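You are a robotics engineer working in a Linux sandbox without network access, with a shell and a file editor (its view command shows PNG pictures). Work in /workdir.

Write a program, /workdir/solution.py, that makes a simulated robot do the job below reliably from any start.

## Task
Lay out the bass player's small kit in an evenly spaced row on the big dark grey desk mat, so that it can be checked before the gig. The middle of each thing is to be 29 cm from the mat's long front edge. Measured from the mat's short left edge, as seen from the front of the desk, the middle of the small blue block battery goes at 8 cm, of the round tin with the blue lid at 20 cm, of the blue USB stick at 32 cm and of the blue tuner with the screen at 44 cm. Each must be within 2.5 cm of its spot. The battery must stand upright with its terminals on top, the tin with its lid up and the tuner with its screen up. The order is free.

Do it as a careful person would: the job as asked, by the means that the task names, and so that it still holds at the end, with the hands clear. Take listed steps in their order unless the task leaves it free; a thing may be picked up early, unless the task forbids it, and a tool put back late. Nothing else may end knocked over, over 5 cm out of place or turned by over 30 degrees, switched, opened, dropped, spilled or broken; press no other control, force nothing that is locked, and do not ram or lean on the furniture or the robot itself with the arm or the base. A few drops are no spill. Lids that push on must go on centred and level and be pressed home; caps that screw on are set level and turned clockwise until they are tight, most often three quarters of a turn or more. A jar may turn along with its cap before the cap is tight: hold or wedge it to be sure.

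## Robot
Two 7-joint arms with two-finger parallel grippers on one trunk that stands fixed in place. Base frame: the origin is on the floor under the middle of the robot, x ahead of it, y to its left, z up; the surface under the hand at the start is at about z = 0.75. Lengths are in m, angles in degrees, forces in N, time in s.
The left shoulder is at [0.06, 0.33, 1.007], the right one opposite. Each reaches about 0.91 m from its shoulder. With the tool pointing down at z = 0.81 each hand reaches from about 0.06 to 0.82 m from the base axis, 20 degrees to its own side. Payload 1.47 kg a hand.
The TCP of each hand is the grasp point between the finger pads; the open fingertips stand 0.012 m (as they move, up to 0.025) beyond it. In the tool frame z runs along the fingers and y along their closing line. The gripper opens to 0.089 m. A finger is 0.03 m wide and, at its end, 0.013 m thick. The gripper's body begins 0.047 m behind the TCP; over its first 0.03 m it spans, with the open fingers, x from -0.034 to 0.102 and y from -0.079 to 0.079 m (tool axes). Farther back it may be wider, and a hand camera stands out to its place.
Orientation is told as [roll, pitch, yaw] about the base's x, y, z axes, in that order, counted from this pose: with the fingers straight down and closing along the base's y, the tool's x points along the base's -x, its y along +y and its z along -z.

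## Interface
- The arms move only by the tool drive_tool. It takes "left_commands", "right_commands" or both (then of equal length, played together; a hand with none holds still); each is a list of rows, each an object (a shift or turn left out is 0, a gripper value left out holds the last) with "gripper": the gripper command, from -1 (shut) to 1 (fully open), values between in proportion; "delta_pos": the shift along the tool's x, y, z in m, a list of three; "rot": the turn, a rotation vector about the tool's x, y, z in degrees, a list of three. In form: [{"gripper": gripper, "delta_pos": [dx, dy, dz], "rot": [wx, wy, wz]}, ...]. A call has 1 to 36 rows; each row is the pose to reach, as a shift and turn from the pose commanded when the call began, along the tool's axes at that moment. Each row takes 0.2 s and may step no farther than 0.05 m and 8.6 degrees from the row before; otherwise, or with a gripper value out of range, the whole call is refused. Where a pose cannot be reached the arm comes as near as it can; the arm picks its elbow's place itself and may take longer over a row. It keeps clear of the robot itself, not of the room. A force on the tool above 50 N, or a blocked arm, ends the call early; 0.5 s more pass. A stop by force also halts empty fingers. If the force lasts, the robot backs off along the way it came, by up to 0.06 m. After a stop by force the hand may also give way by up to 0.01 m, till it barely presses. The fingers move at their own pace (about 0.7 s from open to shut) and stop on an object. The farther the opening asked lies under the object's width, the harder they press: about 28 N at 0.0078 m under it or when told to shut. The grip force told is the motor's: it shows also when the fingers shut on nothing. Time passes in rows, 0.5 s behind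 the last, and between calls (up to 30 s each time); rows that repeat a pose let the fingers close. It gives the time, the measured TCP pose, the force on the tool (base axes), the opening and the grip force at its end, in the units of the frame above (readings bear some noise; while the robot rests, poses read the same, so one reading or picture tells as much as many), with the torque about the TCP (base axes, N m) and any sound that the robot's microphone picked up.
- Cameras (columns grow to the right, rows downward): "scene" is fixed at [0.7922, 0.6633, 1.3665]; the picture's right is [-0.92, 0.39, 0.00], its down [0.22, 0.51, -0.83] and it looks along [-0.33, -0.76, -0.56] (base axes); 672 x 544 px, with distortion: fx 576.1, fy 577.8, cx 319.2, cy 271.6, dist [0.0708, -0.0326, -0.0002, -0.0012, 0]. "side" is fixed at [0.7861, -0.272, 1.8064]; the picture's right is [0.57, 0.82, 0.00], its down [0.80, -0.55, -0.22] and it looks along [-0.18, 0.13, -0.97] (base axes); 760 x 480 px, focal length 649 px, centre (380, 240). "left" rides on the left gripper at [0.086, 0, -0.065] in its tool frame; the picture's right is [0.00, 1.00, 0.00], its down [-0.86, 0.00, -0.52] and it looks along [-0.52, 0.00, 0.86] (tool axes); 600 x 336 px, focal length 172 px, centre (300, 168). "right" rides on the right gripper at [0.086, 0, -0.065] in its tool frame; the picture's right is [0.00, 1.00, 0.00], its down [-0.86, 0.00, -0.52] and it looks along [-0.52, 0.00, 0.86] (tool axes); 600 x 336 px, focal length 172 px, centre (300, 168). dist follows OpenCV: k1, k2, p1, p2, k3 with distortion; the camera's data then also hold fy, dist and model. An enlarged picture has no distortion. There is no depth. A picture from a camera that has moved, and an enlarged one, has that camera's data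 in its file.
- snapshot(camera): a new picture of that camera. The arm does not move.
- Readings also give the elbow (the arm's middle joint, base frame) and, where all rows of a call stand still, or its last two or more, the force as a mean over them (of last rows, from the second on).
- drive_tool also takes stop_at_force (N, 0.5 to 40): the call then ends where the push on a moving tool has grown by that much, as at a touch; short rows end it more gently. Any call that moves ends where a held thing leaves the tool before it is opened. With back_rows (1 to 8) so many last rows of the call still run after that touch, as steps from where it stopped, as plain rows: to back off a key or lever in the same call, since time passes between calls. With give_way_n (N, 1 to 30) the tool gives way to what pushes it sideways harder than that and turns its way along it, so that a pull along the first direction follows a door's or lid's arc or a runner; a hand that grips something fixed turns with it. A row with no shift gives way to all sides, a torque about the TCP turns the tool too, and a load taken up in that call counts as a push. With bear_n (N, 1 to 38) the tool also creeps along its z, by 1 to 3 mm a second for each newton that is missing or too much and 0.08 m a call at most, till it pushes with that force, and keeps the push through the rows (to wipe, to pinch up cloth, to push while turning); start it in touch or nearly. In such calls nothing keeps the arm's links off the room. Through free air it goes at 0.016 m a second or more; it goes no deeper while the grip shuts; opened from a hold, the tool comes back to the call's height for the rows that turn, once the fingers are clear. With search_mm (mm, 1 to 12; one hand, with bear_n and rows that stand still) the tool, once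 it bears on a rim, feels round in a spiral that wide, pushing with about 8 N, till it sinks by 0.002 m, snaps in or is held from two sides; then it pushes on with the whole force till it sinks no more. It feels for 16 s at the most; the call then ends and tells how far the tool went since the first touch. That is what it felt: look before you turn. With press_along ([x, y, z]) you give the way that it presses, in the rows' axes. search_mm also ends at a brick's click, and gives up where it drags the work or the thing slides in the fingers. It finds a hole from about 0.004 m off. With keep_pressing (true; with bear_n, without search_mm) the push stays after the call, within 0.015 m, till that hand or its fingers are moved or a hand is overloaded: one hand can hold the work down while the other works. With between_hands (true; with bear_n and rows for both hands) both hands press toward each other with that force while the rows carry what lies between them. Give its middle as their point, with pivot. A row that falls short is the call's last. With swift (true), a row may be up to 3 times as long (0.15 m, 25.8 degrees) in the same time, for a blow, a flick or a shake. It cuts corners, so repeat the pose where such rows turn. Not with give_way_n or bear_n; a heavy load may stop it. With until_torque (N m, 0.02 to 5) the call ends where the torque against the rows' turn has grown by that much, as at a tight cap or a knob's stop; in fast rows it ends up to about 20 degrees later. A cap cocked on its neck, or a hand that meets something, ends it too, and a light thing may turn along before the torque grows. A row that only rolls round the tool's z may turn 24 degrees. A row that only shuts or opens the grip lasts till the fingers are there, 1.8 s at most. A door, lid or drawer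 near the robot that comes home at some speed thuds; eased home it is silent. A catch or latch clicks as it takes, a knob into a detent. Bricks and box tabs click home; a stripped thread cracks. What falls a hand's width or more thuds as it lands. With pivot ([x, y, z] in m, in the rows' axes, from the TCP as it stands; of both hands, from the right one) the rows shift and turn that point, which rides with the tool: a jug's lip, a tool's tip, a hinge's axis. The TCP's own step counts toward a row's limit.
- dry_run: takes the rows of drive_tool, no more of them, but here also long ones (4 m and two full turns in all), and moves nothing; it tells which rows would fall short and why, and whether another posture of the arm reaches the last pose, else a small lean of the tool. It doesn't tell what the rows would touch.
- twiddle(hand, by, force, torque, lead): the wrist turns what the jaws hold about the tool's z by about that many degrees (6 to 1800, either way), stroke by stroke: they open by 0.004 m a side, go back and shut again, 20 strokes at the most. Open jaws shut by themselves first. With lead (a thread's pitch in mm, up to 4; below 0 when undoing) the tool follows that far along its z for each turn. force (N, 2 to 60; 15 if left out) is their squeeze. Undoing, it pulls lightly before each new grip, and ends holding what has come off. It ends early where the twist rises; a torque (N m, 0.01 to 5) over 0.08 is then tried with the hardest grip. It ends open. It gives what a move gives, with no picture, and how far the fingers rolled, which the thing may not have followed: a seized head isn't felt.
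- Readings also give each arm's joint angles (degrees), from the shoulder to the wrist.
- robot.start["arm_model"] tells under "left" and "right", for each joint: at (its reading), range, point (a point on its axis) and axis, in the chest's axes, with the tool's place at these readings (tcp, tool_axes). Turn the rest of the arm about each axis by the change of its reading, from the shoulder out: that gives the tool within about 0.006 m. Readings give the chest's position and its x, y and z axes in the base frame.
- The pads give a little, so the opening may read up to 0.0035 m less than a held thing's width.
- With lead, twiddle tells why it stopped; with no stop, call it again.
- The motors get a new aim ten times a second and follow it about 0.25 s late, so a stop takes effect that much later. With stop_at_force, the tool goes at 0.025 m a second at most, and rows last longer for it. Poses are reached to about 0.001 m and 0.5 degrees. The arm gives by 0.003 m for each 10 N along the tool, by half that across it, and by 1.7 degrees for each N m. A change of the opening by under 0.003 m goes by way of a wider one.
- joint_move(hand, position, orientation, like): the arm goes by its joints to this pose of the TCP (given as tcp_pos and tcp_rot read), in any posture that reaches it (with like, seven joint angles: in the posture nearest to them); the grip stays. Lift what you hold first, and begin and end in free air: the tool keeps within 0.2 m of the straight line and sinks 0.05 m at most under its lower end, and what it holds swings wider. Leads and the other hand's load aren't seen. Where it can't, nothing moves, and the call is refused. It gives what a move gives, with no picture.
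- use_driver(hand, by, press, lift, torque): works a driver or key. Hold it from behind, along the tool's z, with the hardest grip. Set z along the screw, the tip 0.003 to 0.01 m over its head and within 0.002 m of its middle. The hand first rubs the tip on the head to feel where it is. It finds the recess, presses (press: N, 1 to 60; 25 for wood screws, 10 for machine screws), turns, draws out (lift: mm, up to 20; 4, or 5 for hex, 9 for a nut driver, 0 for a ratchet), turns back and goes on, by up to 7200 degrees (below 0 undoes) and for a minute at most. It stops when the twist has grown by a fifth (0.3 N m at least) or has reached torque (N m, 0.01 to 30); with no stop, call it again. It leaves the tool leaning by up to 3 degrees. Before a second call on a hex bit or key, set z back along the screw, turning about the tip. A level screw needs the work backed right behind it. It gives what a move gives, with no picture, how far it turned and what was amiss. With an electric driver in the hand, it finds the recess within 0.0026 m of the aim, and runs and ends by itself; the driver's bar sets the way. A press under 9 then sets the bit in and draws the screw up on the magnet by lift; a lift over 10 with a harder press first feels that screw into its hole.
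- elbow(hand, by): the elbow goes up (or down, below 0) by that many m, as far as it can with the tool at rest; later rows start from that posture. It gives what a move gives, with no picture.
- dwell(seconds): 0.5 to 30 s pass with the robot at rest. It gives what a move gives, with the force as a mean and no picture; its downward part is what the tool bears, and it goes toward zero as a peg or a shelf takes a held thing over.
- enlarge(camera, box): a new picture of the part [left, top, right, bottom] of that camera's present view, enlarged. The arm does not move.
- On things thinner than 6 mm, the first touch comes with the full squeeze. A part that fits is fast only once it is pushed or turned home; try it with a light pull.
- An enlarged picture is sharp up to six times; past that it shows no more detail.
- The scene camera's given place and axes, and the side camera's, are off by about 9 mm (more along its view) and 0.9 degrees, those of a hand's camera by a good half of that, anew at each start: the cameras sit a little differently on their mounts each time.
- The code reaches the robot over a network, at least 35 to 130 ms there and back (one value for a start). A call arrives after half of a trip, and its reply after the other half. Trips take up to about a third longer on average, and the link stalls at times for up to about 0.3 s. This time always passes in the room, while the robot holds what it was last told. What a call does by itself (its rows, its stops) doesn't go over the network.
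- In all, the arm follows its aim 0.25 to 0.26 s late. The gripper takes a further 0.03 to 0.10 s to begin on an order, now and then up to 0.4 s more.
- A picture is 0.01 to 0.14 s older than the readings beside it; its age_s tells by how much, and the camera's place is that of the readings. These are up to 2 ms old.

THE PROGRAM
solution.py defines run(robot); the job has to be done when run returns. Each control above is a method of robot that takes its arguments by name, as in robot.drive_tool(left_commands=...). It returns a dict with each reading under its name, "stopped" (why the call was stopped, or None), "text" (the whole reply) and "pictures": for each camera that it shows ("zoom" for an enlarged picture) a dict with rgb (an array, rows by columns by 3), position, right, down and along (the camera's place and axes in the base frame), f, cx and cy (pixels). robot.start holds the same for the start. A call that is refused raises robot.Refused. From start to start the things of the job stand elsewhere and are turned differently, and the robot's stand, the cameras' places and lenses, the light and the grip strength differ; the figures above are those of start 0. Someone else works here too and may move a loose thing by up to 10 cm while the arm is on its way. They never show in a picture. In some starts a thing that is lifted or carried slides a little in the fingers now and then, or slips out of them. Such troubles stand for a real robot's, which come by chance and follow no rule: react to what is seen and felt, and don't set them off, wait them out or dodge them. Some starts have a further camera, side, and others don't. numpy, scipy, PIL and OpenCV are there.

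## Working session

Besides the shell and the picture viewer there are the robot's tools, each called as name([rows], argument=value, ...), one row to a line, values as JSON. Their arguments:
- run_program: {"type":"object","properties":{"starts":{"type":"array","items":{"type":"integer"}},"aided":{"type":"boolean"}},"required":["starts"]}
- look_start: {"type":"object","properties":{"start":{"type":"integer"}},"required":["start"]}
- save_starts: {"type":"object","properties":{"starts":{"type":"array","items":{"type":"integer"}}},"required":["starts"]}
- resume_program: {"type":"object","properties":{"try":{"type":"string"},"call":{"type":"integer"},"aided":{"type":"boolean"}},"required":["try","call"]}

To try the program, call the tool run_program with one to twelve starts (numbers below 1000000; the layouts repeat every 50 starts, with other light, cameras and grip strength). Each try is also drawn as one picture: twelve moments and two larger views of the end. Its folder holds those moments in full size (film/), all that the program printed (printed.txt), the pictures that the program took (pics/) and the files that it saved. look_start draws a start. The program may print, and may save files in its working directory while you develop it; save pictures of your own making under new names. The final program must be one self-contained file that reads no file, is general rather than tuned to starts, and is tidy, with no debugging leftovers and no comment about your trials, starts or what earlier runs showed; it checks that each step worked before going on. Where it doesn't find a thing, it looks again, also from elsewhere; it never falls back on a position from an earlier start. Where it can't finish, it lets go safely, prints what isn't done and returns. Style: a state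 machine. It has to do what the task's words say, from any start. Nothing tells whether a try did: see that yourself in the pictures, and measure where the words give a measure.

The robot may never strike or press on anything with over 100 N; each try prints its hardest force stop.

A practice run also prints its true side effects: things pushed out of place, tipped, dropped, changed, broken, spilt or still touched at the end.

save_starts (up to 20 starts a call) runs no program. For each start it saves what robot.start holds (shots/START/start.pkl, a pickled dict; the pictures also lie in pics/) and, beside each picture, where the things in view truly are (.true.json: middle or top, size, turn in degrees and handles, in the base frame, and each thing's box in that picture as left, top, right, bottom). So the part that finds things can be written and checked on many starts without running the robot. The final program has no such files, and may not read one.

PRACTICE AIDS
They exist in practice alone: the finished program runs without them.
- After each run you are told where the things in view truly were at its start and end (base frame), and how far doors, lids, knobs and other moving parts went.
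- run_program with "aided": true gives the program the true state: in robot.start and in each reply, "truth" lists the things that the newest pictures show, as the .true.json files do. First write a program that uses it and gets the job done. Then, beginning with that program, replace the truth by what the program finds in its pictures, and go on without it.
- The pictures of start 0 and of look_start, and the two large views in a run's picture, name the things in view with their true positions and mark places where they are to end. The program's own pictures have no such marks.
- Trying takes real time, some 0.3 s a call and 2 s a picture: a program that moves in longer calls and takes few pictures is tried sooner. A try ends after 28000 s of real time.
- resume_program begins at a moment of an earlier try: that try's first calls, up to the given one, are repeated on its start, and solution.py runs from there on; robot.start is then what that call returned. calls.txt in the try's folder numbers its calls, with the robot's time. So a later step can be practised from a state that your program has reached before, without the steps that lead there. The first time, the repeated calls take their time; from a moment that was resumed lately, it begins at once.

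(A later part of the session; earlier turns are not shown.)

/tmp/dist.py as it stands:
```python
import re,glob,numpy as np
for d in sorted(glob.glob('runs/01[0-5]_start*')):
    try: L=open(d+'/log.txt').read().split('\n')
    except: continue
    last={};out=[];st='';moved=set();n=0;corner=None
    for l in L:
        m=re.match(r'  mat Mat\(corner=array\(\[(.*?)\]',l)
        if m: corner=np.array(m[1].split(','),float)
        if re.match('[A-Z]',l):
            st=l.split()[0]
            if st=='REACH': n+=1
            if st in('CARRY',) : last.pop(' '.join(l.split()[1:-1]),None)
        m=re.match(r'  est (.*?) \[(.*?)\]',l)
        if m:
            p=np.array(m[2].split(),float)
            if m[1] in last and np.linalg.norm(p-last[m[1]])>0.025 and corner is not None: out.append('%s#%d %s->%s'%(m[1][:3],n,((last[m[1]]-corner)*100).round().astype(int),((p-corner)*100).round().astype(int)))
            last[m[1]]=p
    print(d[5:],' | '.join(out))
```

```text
truly, at the start (base frame, m): block battery middle [0.73, 0.15, 0.774], turned -90.0 degrees; desk mat top [0.71, -0.3, 0.755], turned -90.0 degrees; pick tin middle [0.7, 0.27, 0.76], turned -90.0 degrees; usb stick middle [0.73, 0.05, 0.754], turned -90.0 degrees; chromatic tuner middle [0.531, 0.259, 0.758], turned -90.0 degrees; tuner power button middle [0.517, 0.225, 0.77], slid to -0.0 (shut 0.0, open 0.002); a tuning key middle [0.519, 0.101, 0.773], turned to -0.0 degrees (shut 0.0, open 540.0); e tuning key middle [0.508, 0.049, 0.773], turned to -0.0 degrees (shut 0.0, open 540.0); d tuning key middle [0.606, 0.112, 0.773], turned to 0.0 degrees (shut 0.0, open 540.0); g tuning key middle [0.619, 0.057, 0.773], turned to 0.0 degrees (shut 0.0, open 540.0); e string middle [0.536, -0.442,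 0.81], slid to -0.0 (shut 0.0, open 0.002); a string middle [0.551, -0.441, 0.81], slid to -0.0 (shut 0.0, open 0.002); d string middle [0.565, -0.44, 0.81], slid to 0.0 (shut 0.0, open 0.002); g string middle [0.579, -0.439, 0.81], slid to 0.0 (shut 0.0, open 0.002); pick tin lid middle [0.7, 0.27, 0.769], turned -90.0 degrees; ribbed desk mat middle [0.672, -0.422, 0.752], turned -91.0 degrees
truly, at the end (base frame, m): block battery middle [0.726, -0.1, 0.779], turned -122.0 degrees; desk mat top [0.71, -0.3, 0.755], turned -90.0 degrees; pick tin middle [0.72, -0.219, 0.765], turned -132.0 degrees; usb stick middle [0.72, -0.339, 0.759], turned -1.0 degrees; chromatic tuner middle [0.719, -0.458, 0.763], turned 179.0 degrees; bass guitar middle [0.558, -0.399, 0.783], turned -91.0 degrees; e string middle [0.536, -0.442, 0.81], slid to -0.0 (shut 0.0, open 0.002); a string middle [0.551, -0.441, 0.81], slid to -0.0 (shut 0.0, open 0.002); d string middle [0.565, -0.44, 0.81], slid to 0.0 (shut 0.0, open 0.002); g string middle [0.579, -0.439, 0.81], slid to 0.0 (shut 0.0, open 0.002); guitar pick middle [0.467, -0.796, 0.798], turned -160.0 degrees; neck pickup knob middle [0.658, -0.772, 0.805], turned to 300.0 degrees (shut 0.0, open 300.0); guitar pick middle [0.665, -0.812, 0.798], turned 90.0 degrees; pick middle [0.701, 0.635, 0.751], turned 112.0 degrees; tuner power button middle [0.686, -0.443, 0.775], slid to -0.0 (shut 0.0, open 0.002); pick middle [0.735, 0.658, 0.751], turned 9.0 degrees
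truly, parts that move: tuner power button slides from 0 (shut) to 2 (open) mm: -0 at the start, -0 to -0 on the way, -0 at the end; a tuning key turns from 0 (shut) to 540 (open) degrees: -0 at the start, -0 to -0 on the way, -0 at the end; e tuning key turns from 0 (shut) to 540 (open) degrees: -0 at the start, -0 to -0 on the way, -0 at the end; d tuning key turns from 0 (shut) to 540 (open) degrees: 0 at the start, 0 to 0 on the way, 0 at the end; g tuning key turns from 0 (shut) to 540 (open) degrees: 0 at the start, 0 to 0 on the way, 0 at the end; e string slides from 0 (shut) to 2 (open) mm: -0 at the start, -0 to -0 on the way, -0 at the end; a string slides from 0 (shut) to 2 (open) mm: -0 at the start, -0 to -0 on the way, -0 at the end; d string slides from 0 (shut) to 2 (open) mm: 0 at the start, 0 to 0 on the way, 0 at the end
CARRY: stopped in row 11 (left hand): the held thing left the tool; the commanded pose is now the measured one
The tuner is 43.6 cm from the mat's left edge and 28.9 cm from its front edge.
The USB stick is 31.7 cm from the mat's left edge and 28.6 cm from its front edge.
The tin is 19.8 cm from the mat's left edge and 28.4 cm from its front edge.
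The battery is 7.8 cm from the mat's left edge and 28.7 cm from its front edge.

start 133: the program ran to its end; ended at 337 s after 192 calls; force stops 0; side effects: none; picture: runs/017_start133/film.png
truly, at the start (base frame, m): block battery middle [0.73, 0.2, 0.774], turned -90.0 degrees; desk mat top [0.71, -0.25, 0.755], turned -90.0 degrees; pick tin middle [0.7, 0.32, 0.76], turned -90.0 degrees; usb stick middle [0.73, 0.1, 0.754], turned -90.0 degrees; chromatic tuner middle [0.56, 0.3, 0.758], turned -90.0 degrees; a tuning key middle [0.519, 0.151, 0.773], turned to -0.0 degrees (shut 0.0, open 540.0); e tuning key middle [0.508, 0.099, 0.773], turned to -0.0 degrees (shut 0.0, open 540.0); d tuning key middle [0.606, 0.162, 0.773], turned to 0.0 degrees (shut 0.0, open 540.0); e string middle [0.536, -0.392, 0.81], slid to -0.0 (shut 0.0, open 0.002); g tuning key middle [0.619, 0.107, 0.773], turned to 0.0 degrees (shut 0.0, open 540.0); a string middle [0.551, -0.391, 0.81], slid to -0.0 (shut 0.0, open 0.002); d string middle [0.565, -0.39, 0.81], slid to 0.0 (shut 0.0, open 0.002); g string middle [0.579, -0.389, 0.81], slid to 0.0 (shut 0.0, open 0.002); pick tin lid middle [0.7, 0.32, 0.769], turned -90.0 degrees; ribbed desk mat middle [0.672, -0.372, 0.752], turned -91.0 degrees
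truly, at the end (base frame, m): block battery middle [0.723, -0.049, 0.779], turned -122.0 degrees; desk mat top [0.71, -0.25, 0.755], turned -90.0 degrees; pick tin middle [0.721, -0.169, 0.765], turned -140.0 degrees; usb stick middle [0.718, -0.289, 0.759], turned -1.0 degrees; chromatic tuner middle [0.719, -0.409, 0.763], turned -2.0 degrees; bass guitar middle [0.558, -0.349, 0.783], turned -91.0 degrees; guitar pick middle [0.467, -0.746, 0.798], turned -160.0 degrees; neck pickup knob middle [0.658, -0.722, 0.805], turned to 300.0 degrees (shut 0.0, open 300.0); e string middle [0.536, -0.392, 0.81], slid to -0.0 (shut 0.0, open 0.002); a string middle [0.551, -0.391, 0.81], slid to -0.0 (shut 0.0, open 0.002); d string middle [0.565, -0.39, 0.81], slid to 0.0 (shut 0.0, open 0.002); g string middle [0.579, -0.389, 0.81], slid to 0.0 (shut 0.0, open 0.002); pick middle [0.701, 0.685, 0.751], turned 112.0 degrees; pick middle [0.735, 0.708, 0.751], turned 9.0 degrees; pick middle [0.796, 0.596, 0.75], turned 147.0 degrees; tuner power button middle [0.752, -0.423, 0.775], slid to -0.0 (shut 0.0, open 0.002)
truly, parts that move: a tuning key turns from 0 (shut) to 540 (open) degrees: -0 at the start, -0 to -0 on the way, -0 at the end; e tuning key turns from 0 (shut) to 540 (open) degrees: -0 at the start, -0 to -0 on the way, -0 at the end; d tuning key turns from 0 (shut) to 540 (open) degrees: 0 at the start, 0 to 0 on the way, 0 at the end; e string slides from 0 (shut) to 2 (open) mm: -0 at the start, -0 to -0 on the way, -0 at the end; g tuning key turns from 0 (shut) to 540 (open) degrees: 0 at the start, 0 to 0 on the way, 0 at the end; a string slides from 0 (shut) to 2 (open) mm: -0 at the start, -0 to -0 on the way, -0 at the end; d string slides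 from 0 (shut) to 2 (open) mm: 0 at the start, 0 to 0 on the way, 0 at the end; g string slides from 0 (shut) to 2 (open) mm: 0 at the start, 0 to 0 on the way, 0 at the end
CARRY: stopped in row 7 (left hand): the held thing left the tool; the commanded pose is now the measured one
The tuner is 43.7 cm from the mat's left edge and 28.7 cm from its front edge.
The USB stick is 31.7 cm from the mat's left edge and 28.4 cm from its front edge.
The tin is 19.8 cm from the mat's left edge and 28.5 cm from its front edge.
The battery is 7.7 cm from the mat's left edge and 28.4 cm from its front edge.

start 57: the program ran to its end; ended at 328 s after 181 calls; force stops 0; side effects: none; picture: runs/017_start57/film.png
truly, at the start (base frame, m): block battery middle [0.622, 0.234, 0.774], turned -82.0 degrees; desk mat top [0.61, -0.25, 0.755], turned -90.0 degrees; pick tin middle [0.6, 0.32, 0.76], turned -90.0 degrees; usb stick middle [0.63, 0.1, 0.754], turned -90.0 degrees; chromatic tuner middle [0.463, 0.338, 0.758], turned -90.0 degrees; d string middle [0.465, -0.39, 0.81], slid to 0.0 (shut 0.0, open 0.002); a string middle [0.451, -0.391, 0.81], slid to -0.0 (shut 0.0, open 0.002); g string middle [0.479, -0.389, 0.81], slid to 0.0 (shut 0.0, open 0.002); e tuning key middle [0.408, 0.099, 0.773], turned to -0.0 degrees (shut 0.0, open 540.0); e string middle [0.436, -0.392, 0.81], slid to -0.0 (shut 0.0, open 0.002); a tuning key middle [0.419, 0.151, 0.773], turned to -0.0 degrees (shut 0.0, open 540.0); g tuning key middle [0.519, 0.107, 0.773], turned to 0.0 degrees (shut 0.0, open 540.0); tuner power button middle [0.449, 0.304, 0.77], slid to -0.0 (shut 0.0, open 0.002); d tuning key middle [0.506, 0.162, 0.773], turned to 0.0 degrees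 (shut 0.0, open 540.0); control key middle [0.719, -0.135, 0.782], slid to -0.0 (shut 0.0, open 0.004); system key middle [0.719, -0.159, 0.782], slid to -0.0 (shut 0.0, open 0.004)
truly, at the end (base frame, m): block battery middle [0.622, -0.049, 0.779], turned -1.0 degrees; desk mat top [0.61, -0.25, 0.755], turned -90.0 degrees; pick tin middle [0.618, -0.168, 0.765], turned -106.0 degrees; usb stick middle [0.618, -0.289, 0.759], turned 179.0 degrees; chromatic tuner middle [0.616, -0.409, 0.763], turned 178.0 degrees; neck pickup knob middle [0.558, -0.722, 0.805], turned to 300.0 degrees (shut 0.0, open 300.0); bass guitar middle [0.458, -0.349, 0.783], turned -91.0 degrees; guitar pick middle [0.565, -0.762, 0.798], turned 90.0 degrees; bridge pickup knob middle [0.578, -0.798, 0.805], turned to 300.0 degrees (shut 0.0, open 300.0); pick middle [0.601, 0.685, 0.751], turned 112.0 degrees; tone knob middle [0.553, -0.825, 0.805], turned to 300.0 degrees (shut 0.0, open 300.0); guitar pick middle [0.367, -0.746, 0.798], turned -160.0 degrees; primary mouse button middle [0.667, -0.711, 0.777], slid to -0.0 (shut 0.0, open 0.001); pick middle [0.635, 0.708, 0.751], turned 9.0 degrees; g string middle [0.479, -0.389, 0.81], slid to 0.0 (shut 0.0, open 0.002); d string middle [0.465, -0.39, 0.81], slid to 0.0 (shut 0.0, open 0.002)
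truly, parts that move: d string slides from 0 (shut) to 2 (open) mm: 0 at the start, 0 to 0 on the way, 0 at the end; a string slides from 0 (shut) to 2 (open) mm: -0 at the start, -0 to -0 on the way, -0 at the end; g string slides from 0 (shut) to 2 (open) mm: 0 at the start, 0 to 0 on the way, 0 at the end; e tuning key turns from 0 (shut) to 540 (open) degrees: -0 at the start, -0 to -0 on the way, -0 at the end; e string slides from 0 (shut) to 2 (open) mm: -0 at the start, -0 to -0 on the way, -0 at the end; a tuning key turns from 0 (shut) to 540 (open) degrees: -0 at the start, -0 to -0 on the way, -0 at the end; g tuning key turns from 0 (shut) to 540 (open) degrees: 0 at the start, 0 to 0 on the way, 0 at the end; tuner power button slides from 0 (shut) to 2 (open) mm: -0 at the start, -0 to -0 on the way, -0 at the end
CARRY: the tuner has slipped
CARRY: stopped in row 19 (right hand): the held thing left the tool; the commanded pose is now the measured one
The tuner is 43.6 cm from the mat's left edge and 28.6 cm from its front edge.
The USB stick is 31.6 cm from the mat's left edge and 28.6 cm from its front edge.
The tin is 19.7 cm from the mat's left edge and 28.4 cm from its front edge.
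The battery is 7.7 cm from the mat's left edge and 28.5 cm from its front edge.

start 60: the program ran to its end; ended at 330 s after 177 calls; force stops 0; side effects: none; picture: runs/017_start60/film.png
truly, at the start (base frame, m): block battery middle [0.743, 0.243, 0.774], turned 63.0 degrees; desk mat top [0.71, -0.25, 0.755], turned -90.0 degrees; pick tin middle [0.7, 0.32, 0.76], turned -90.0 degrees; usb stick middle [0.73, 0.1, 0.754], turned -90.0 degrees; chromatic tuner middle [0.539, 0.348, 0.758], turned -90.0 degrees; tuner power button middle [0.525, 0.314, 0.77], slid to -0.0 (shut 0.0, open 0.002); a tuning key middle [0.519, 0.151, 0.773], turned to -0.0 degrees (shut 0.0, open 540.0); e tuning key middle [0.508, 0.099, 0.773], turned to -0.0 degrees (shut 0.0, open 540.0); d tuning key middle [0.606, 0.162, 0.773], turned to 0.0 degrees (shut 0.0, open 540.0); g tuning key middle [0.619, 0.107, 0.773], turned to 0.0 degrees (shut 0.0, open 540.0); pick tin lid middle [0.7, 0.32, 0.769], turned -90.0 degrees; e string middle [0.536, -0.392, 0.81], slid to -0.0 (shut 0.0, open 0.002); a string middle [0.551, -0.391, 0.81], slid to -0.0 (shut 0.0, open 0.002); d string middle [0.565, -0.39, 0.81], slid to 0.0 (shut 0.0, open 0.002); g string middle [0.579, -0.389, 0.81], slid to 0.0 (shut 0.0, open 0.002); bass g piano key middle [0.841, 0.245, 0.777], slid to -0.0 (shut 0.0, open 0.006)
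truly, at the end (base frame, m): block battery middle [0.722, -0.049, 0.779], turned -1.0 degrees; desk mat top [0.71, -0.25, 0.755], turned -90.0 degrees; pick tin middle [0.72, -0.168, 0.765], turned -123.0 degrees; usb stick middle [0.719, -0.289, 0.759], turned -1.0 degrees; chromatic tuner middle [0.717, -0.407, 0.763], turned 179.0 degrees; bass guitar middle [0.558, -0.349, 0.783], turned -91.0 degrees; guitar pick middle [0.467, -0.746, 0.798], turned -160.0 degrees; neck pickup knob middle [0.658, -0.722, 0.805], turned to 300.0 degrees (shut 0.0, open 300.0); guitar pick middle [0.665, -0.762, 0.798], turned 90.0 degrees; e string middle [0.536, -0.392, 0.81], slid to -0.0 (shut 0.0, open 0.002); a string middle [0.551, -0.391, 0.81], slid to -0.0 (shut 0.0, open 0.002); d string middle [0.565, -0.39, 0.81], slid to 0.0 (shut 0.0, open 0.002); g string middle [0.579, -0.389, 0.81], slid to 0.0 (shut 0.0, open 0.002); bridge pickup knob middle [0.678, -0.798, 0.805], turned to 300.0 degrees (shut 0.0, open 300.0); tone knob middle [0.653, -0.825, 0.805], turned to 300.0 degrees (shut 0.0, open 300.0); pick middle [0.701, 0.685, 0.751], turned 112.0 degrees
truly, parts that move: tuner power button slides from 0 (shut) to 2 (open) mm: -0 at the start, -0 to -0 on the way, -0 at the end; a tuning key turns from 0 (shut) to 540 (open) degrees: -0 at the start, -0 to -0 on the way, -0 at the end; e tuning key turns from 0 (shut) to 540 (open) degrees: -0 at the start, -0 to -0 on the way, -0 at the end; d tuning key turns from 0 (shut) to 540 (open) degrees: 0 at the start, 0 to 0 on the way, 0 at the end; g tuning key turns from 0 (shut) to 540 (open) degrees: 0 at the start, 0 to 0 on the way, 0 at the end; e string slides from 0 (shut) to 2 (open) mm: -0 at the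 start, -0 to -0 on the way, -0 at the end; a string slides from 0 (shut) to 2 (open) mm: -0 at the start, -0 to -0 on the way, -0 at the end; d string slides from 0 (shut) to 2 (open) mm: 0 at the start, 0 to 0 on the way, 0 at the end
The tuner is 43.6 cm from the mat's left edge and 28.6 cm from its front edge.
The USB stick is 31.7 cm from the mat's left edge and 28.5 cm from its front edge.
The tin is 19.6 cm from the mat's left edge and 28.3 cm from its front edge.
The battery is 7.7 cm from the mat's left edge and 28.3 cm from its front edge.

start 63: the program ran to its end; ended at 301 s after 165 calls; force stops 0; side effects: none; picture: runs/017_start63/film.png
truly, at the start (base frame, m): block battery middle [0.68, 0.25, 0.774], turned -90.0 degrees; desk mat top [0.66, -0.2, 0.755], turned -90.0 degrees; pick tin middle [0.65, 0.37, 0.76], turned -90.0 degrees; usb stick middle [0.68, 0.15, 0.754], turned -90.0 degrees; chromatic tuner middle [0.545, 0.361, 0.758], turned -90.0 degrees; e string middle [0.486, -0.342, 0.81], slid to -0.0 (shut 0.0, open 0.002); a string middle [0.501, -0.341, 0.81], slid to -0.0 (shut 0.0, open 0.002); d string middle [0.515, -0.34, 0.81], slid to 0.0 (shut 0.0, open 0.002); g string middle [0.529, -0.339, 0.81], slid to 0.0 (shut 0.0, open 0.002); a tuning key middle [0.469, 0.201, 0.773], turned to -0.0 degrees (shut 0.0, open 540.0); e tuning key middle [0.458, 0.149, 0.773], turned to -0.0 degrees (shut 0.0, open 540.0); ribbed desk mat middle [0.622, -0.322, 0.752], turned -91.0 degrees; tuner power button middle [0.531, 0.327, 0.77], slid to -0.0 (shut 0.0, open 0.002); d tuning key middle [0.556, 0.212, 0.773], turned to 0.0 degrees (shut 0.0, open 540.0); g tuning key middle [0.569, 0.157, 0.773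], turned to 0.0 degrees (shut 0.0, open 540.0); system key middle [0.769, -0.109, 0.782], slid to -0.0 (shut 0.0, open 0.004)
truly, at the end (base frame, m): block battery middle [0.672, 0.002, 0.779], turned 179.0 degrees; desk mat top [0.66, -0.2, 0.755], turned -90.0 degrees; pick tin middle [0.67, -0.119, 0.765], turned -121.0 degrees; usb stick middle [0.669, -0.237, 0.759], turned 179.0 degrees; chromatic tuner middle [0.667, -0.357, 0.763], turned 179.0 degrees; neck pickup knob middle [0.608, -0.672, 0.805], turned to 300.0 degrees (shut 0.0, open 300.0); bass guitar middle [0.508, -0.299, 0.783], turned -91.0 degrees; guitar pick middle [0.417, -0.696, 0.798], turned -160.0 degrees; guitar pick middle [0.615, -0.712, 0.798], turned 90.0 degrees; bridge pickup knob middle [0.628, -0.748, 0.805], turned to 300.0 degrees (shut 0.0, open 300.0); tone knob middle [0.603, -0.775, 0.805], turned to 300.0 degrees (shut 0.0, open 300.0); primary mouse button middle [0.717, -0.661, 0.777], slid to -0.0 (shut 0.0, open 0.001); scroll wheel middle [0.73, -0.664, 0.777], turned to 0.0 degrees (shut 0.0, open 360.0); computer mouse middle [0.716, -0.692, 0.774], turned 64.0 degrees; secondary mouse button middle [0.74, -0.672, 0.777], slid to -0.0 (shut 0.0, open 0.001); a string middle [0.501, -0.341, 0.81], slid to -0.0 (shut 0.0, open 0.002)
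truly, parts that move: e string slides from 0 (shut) to 2 (open) mm: -0 at the start, -0 to -0 on the way, -0 at the end; a string slides from 0 (shut) to 2 (open) mm: -0 at the start, -0 to -0 on the way, -0 at the end; d string slides from 0 (shut) to 2 (open) mm: 0 at the start, 0 to 0 on the way, 0 at the end; g string slides from 0 (shut) to 2 (open) mm: 0 at the start, 0 to 0 on the way, 0 at the end; a tuning key turns from 0 (shut) to 540 (open) degrees: -0 at the start, -0 to -0 on the way, -0 at the end; e tuning key turns from 0 (shut) to 540 (open) degrees: -0 at the start, -0 to -0 on the way, -0 at the end; tuner power button slides from 0 (shut) to 2 (open) mm: -0 at the start, -0 to -0 on the way, -0 at the end; d tuning key turns from 0 (shut) to 540 (open) degrees: 0 at the start, 0 to 0 on the way, 0 at the end
The tuner is 43.6 cm from the mat's left edge and 28.5 cm from its front edge.
The USB stick is 31.6 cm from the mat's left edge and 28.5 cm from its front edge.
The tin is 19.7 cm from the mat's left edge and 28.4 cm from its front edge.
The battery is 7.6 cm from the mat's left edge and 28.4 cm from its front edge.

start 72: the program ran to its end; ended at 291 s after 152 calls; force stops 0; side effects: none; picture: runs/017_start72/film.png
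truly, at the start (base frame, m): block battery middle [0.731, 0.201, 0.774], turned 109.0 degrees; desk mat top [0.71, -0.3, 0.755], turned -90.0 degrees; pick tin middle [0.7, 0.27, 0.76], turned -90.0 degrees; usb stick middle [0.73, 0.05, 0.754], turned -90.0 degrees; chromatic tuner middle [0.542, 0.303, 0.758], turned -90.0 degrees; e string middle [0.536, -0.442, 0.81], slid to -0.0 (shut 0.0, open 0.002); a string middle [0.551, -0.441, 0.81], slid to -0.0 (shut 0.0, open 0.002); d string middle [0.565, -0.44, 0.81], slid to 0.0 (shut 0.0, open 0.002); e tuning key middle [0.508, 0.049, 0.773], turned to -0.0 degrees (shut 0.0, open 540.0); g string middle [0.579, -0.439, 0.81], slid to 0.0 (shut 0.0, open 0.002); pick middle [0.701, 0.635, 0.751], turned 112.0 degrees; a tuning key middle [0.519, 0.101, 0.773], turned to -0.0 degrees (shut 0.0, open 540.0); g tuning key middle [0.619, 0.057, 0.773], turned to 0.0 degrees (shut 0.0, open 540.0); slop bowl middle [0.72, 0.805, 0.779], turned -90.0 degrees; pick middle [0.735, 0.658, 0.751], turned 9.0 degrees
truly, at the end (base frame, m): block battery middle [0.72, -0.099, 0.779], turned 149.0 degrees; desk mat top [0.71, -0.3, 0.755], turned -90.0 degrees; pick tin middle [0.72, -0.219, 0.765], turned -63.0 degrees; usb stick middle [0.718, -0.339, 0.759], turned -2.0 degrees; chromatic tuner middle [0.717, -0.459, 0.763], turned -166.0 degrees; bass guitar middle [0.558, -0.399, 0.783], turned -91.0 degrees; e string middle [0.536, -0.442, 0.81], slid to -0.0 (shut 0.0, open 0.002); a string middle [0.551, -0.441, 0.81], slid to -0.0 (shut 0.0, open 0.002); d string middle [0.565, -0.44, 0.81], slid to 0.0 (shut 0.0, open 0.002); g string middle [0.579, -0.439, 0.81], slid to 0.0 (shut 0.0, open 0.002);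 guitar pick middle [0.467, -0.796, 0.798], turned -160.0 degrees; neck pickup knob middle [0.658, -0.772, 0.805], turned to 300.0 degrees (shut 0.0, open 300.0); guitar pick middle [0.665, -0.812, 0.798], turned 90.0 degrees; pick middle [0.701, 0.635, 0.751], turned 112.0 degrees; tuner power button middle [0.681, -0.454, 0.775], slid to -0.0 (shut 0.0, open 0.002); bridge pickup knob middle [0.678, -0.848, 0.805], turned to 300.0 degrees (shut 0.0, open 300.0)
truly, parts that move: e string slides from 0 (shut) to 2 (open) mm: -0 at the start, -0 to -0 on the way, -0 at the end; a string slides from 0 (shut) to 2 (open) mm: -0 at the start, -0 to -0 on the way, -0 at the end; d string slides from 0 (shut) to 2 (open) mm: 0 at the start, 0 to 0 on the way, 0 at the end; e tuning key turns from 0 (shut) to 540 (open) degrees: -0 at the start, -0 to -0 on the way, -0 at the end; g string slides from 0 (shut) to 2 (open) mm: 0 at the start, 0 to 0 on the way, 0 at the end; a tuning key turns from 0 (shut) to 540 (open) degrees: -0 at the start, -0 to -0 on the way, -0 at the end; g tuning key turns from 0 (shut) to 540 (open) degrees: 0 at the start, 0 to 0 on the way, 0 at the end; neck pickup knob turns from 0 (shut) to 300 (open) degrees: 300 at the start, 300 to 300 on the way, 300 at the end
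The tuner is 43.7 cm from the mat's left edge and 28.6 cm from its front edge.
The USB stick is 31.7 cm from the mat's left edge and 28.5 cm from its front edge.
The tin is 19.7 cm from the mat's left edge and 28.4 cm from its front edge.
The battery is 7.7 cm from the mat's left edge and 28.2 cm from its front edge.
```

```bash
cd /workdir && sed -i 's/01\[0-5\]_start/017_start/' /tmp/dist.py && python /tmp/dist.py; python /tmp/sum.py runs/017_start{83,133,89,57} | cut -c1-150; grep -h 'marks\|SEARCH' runs/017_start*/log.txt | sort | uniq -c
```

```text
017_start133 
017_start57 tun#5 [ 8 26]->[15 25]
017_start60 
017_start63 tun#2 [ 24 -10]->[ 25 -17]
017_start72 
017_start76 
017_start77 
017_start78 
017_start79 USB#3 [29  7]->[21 12] | USB#6 [21 12]->[26 12]
017_start83 
017_start87 tun#1 [16 28]->[ 8 30]
017_start89 
== runs/017_start83
  mat Mat(corner=array([0.44032455, 0.03481395]), yaw=np.float64(-1.3457797
  tuner l (0.560,0.299) y269 l10 -> (0.679,-0.040) y163 l10 s0.1 
  tuner r (0.679,-0.041) y163 l10 -> (0.714,-0.408) y178 l10 s0.0 
  tin l (0.700,0.320) y179 l10 -> (0.679,-0.040) y148 l10 s0.0 
  tin r (0.679,-0.040) y210 l10 -> (0.718,-0.169) y193 l10 s0.0 
  battery l (0.730,0.204) y89 l20 -> (0.716,-0.047) y163 l20 s0.3 
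  USB stick l (0.730,0.101) y90 l10 -> (0.655,-0.015) y148 l10 s2.0 
  USB stick r (0.656,-0.017) y148 l0 -> (0.717,-0.289) y178 l0 s0.0 
    REVIEW USB stick right
    REVIEW battery right
    REVIEW battery right
    REVIEW battery right
    REVIEW battery right
  looks 19 reach 7 grasp 7 median err 0.6 min j6 30
== runs/017_start133
  mat Mat(corner=array([0.44043961, 0.03434116]), yaw=np.float64(-1.1590665
  tuner l (0.559,0.302) y90 l10 -> (0.679,-0.039) y148 l10 s0.1 
    TROUBLE stopped in row 7 (left hand): the held thing left the tool; the commanded pose is now the measured one
    RECOVER tuner left
  tuner l (0.579,0.290) y109 l10 -> (0.679,-0.039) y148 l10 s0.1 
  tuner r (0.678,-0.040) y149 l10 -> (0.716,-0.409) y178 l10 s0.0 
  tin l (0.699,0.320) y182 l10 -> (0.679,-0.040) y148 l10 s0.0 
  tin r (0.680,-0.041) y210 l10 -> (0.720,-0.169) y193 l10 s0.0 
  battery l (0.727,0.200) y180 l20 -> (0.720,-0.048) y148 l20 s0.0 
  USB stick l (0.730,0.101) y90 l10 -> (0.655,-0.039) y148 l10 s2.9 
  USB stick r (0.656,-0.039) y150 l0 -> (0.719,-0.289) y178 l0 s0.0 
    REVIEW USB stick right
  looks 17 reach 8 grasp 8 median err 0.6 min j6 26
== runs/017_start89
  mat Mat(corner=array([ 0.44042095, -0.01534843]), yaw=np.float64(-1.25734
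  tuner r (0.531,0.256) y270 l20 -> (0.714,-0.458) y178 l20 s0.1 
  tin l (0.699,0.270) y209 l10 -> (0.655,-0.088) y178 l10 s0.0 
  tin r (0.657,-0.088) y203 l0 -> (0.719,-0.219) y193 l0 s0.0 
  battery l (0.728,0.150) y180 l20 -> (0.719,-0.098) y148 l20 s0.0 
  USB stick l (0.730,0.051) y90 l20 -> (0.655,-0.112) y178 l20 s2.6 
    TROUBLE stopped in row 11 (left hand): the held thing left the tool; the commanded pose is now the measured one
    RECOVER USB stick left
      est USB stick [ 0.7004 -0.0089] -39 h 0.009 misfit 0.14 True err [0.4 1.1] 3 tilt 8
      est USB stick [ 0.6998 -0.0097] -42 h 0.009 misfit 0.16 True err [-0.2  0.3] 0 tilt 8
      est USB stick [ 0.7001 -0.0103] -42 h 0.009 misfit 0.15 True err [ 0.1 -0.3] 0 tilt 8
  USB stick r (0.704,-0.014) y137 l10 -> (0.723,-0.339) y178 l10 s0.3 
    REVIEW USB stick right
  looks 13 reach 6 grasp 6 median err 0.3 min j6 22
== runs/017_start57
  mat Mat(corner=array([0.33963852, 0.0343623 ]), yaw=np.float64(-1.3386699
      est battery [0.6231 0.2341] 96 h 0.045 misfit 0.25 False err [1.1 0.1] -2 tilt 0
  USB stick r (0.631,0.098) y270 l10 -> (0.615,-0.289) y178 l10 s1.8 
  tin l (0.600,0.320) y150 l20 -> (0.617,-0.168) y133 l20 s0.0 
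  battery l (0.622,0.234) y97 l10 -> (0.618,-0.049) y178 l10 s0.1 
  tuner l (0.464,0.338) y270 l0 -> (0.416,0.296) y253 l0 s0.1 
  tuner r (0.493,0.283) y251 l20 -> (0.613,-0.409) y178 l20 s0.0 
    TROUBLE the tuner has slipped
    RECOVER tuner right
  tuner r (0.492,0.280) y255 l20 -> (0.613,-0.409) y178 l20 s0.0 
    TROUBLE stopped in row 19 (right hand): the held thing left the tool; the commanded pose is now the measured one
    RECOVER tuner right
      est tuner [0.6236 0.075 ] 48 h 0.017 misfit 0.22 True err [1.6 1. ] -1 tilt 3
    SEARCH tuner right
      est tuner [0.6232 0.0722] 49 h 0.017 misfit 0.66 True err [ 1.2 -1.8] 0 tilt 3
      est tuner [0.6219 0.0734] 49 h 0.017 misfit 0.33 True err [-0.1 -0.6] 0 tilt 3
  tuner r (0.621,0.072) y229 l10 -> (0.614,-0.409) y178 l10 s1.1 
    REVIEW tuner right
  looks 16 reach 8 grasp 7 median err 0.9 min j6 12
      1 SEARCH tuner right
```

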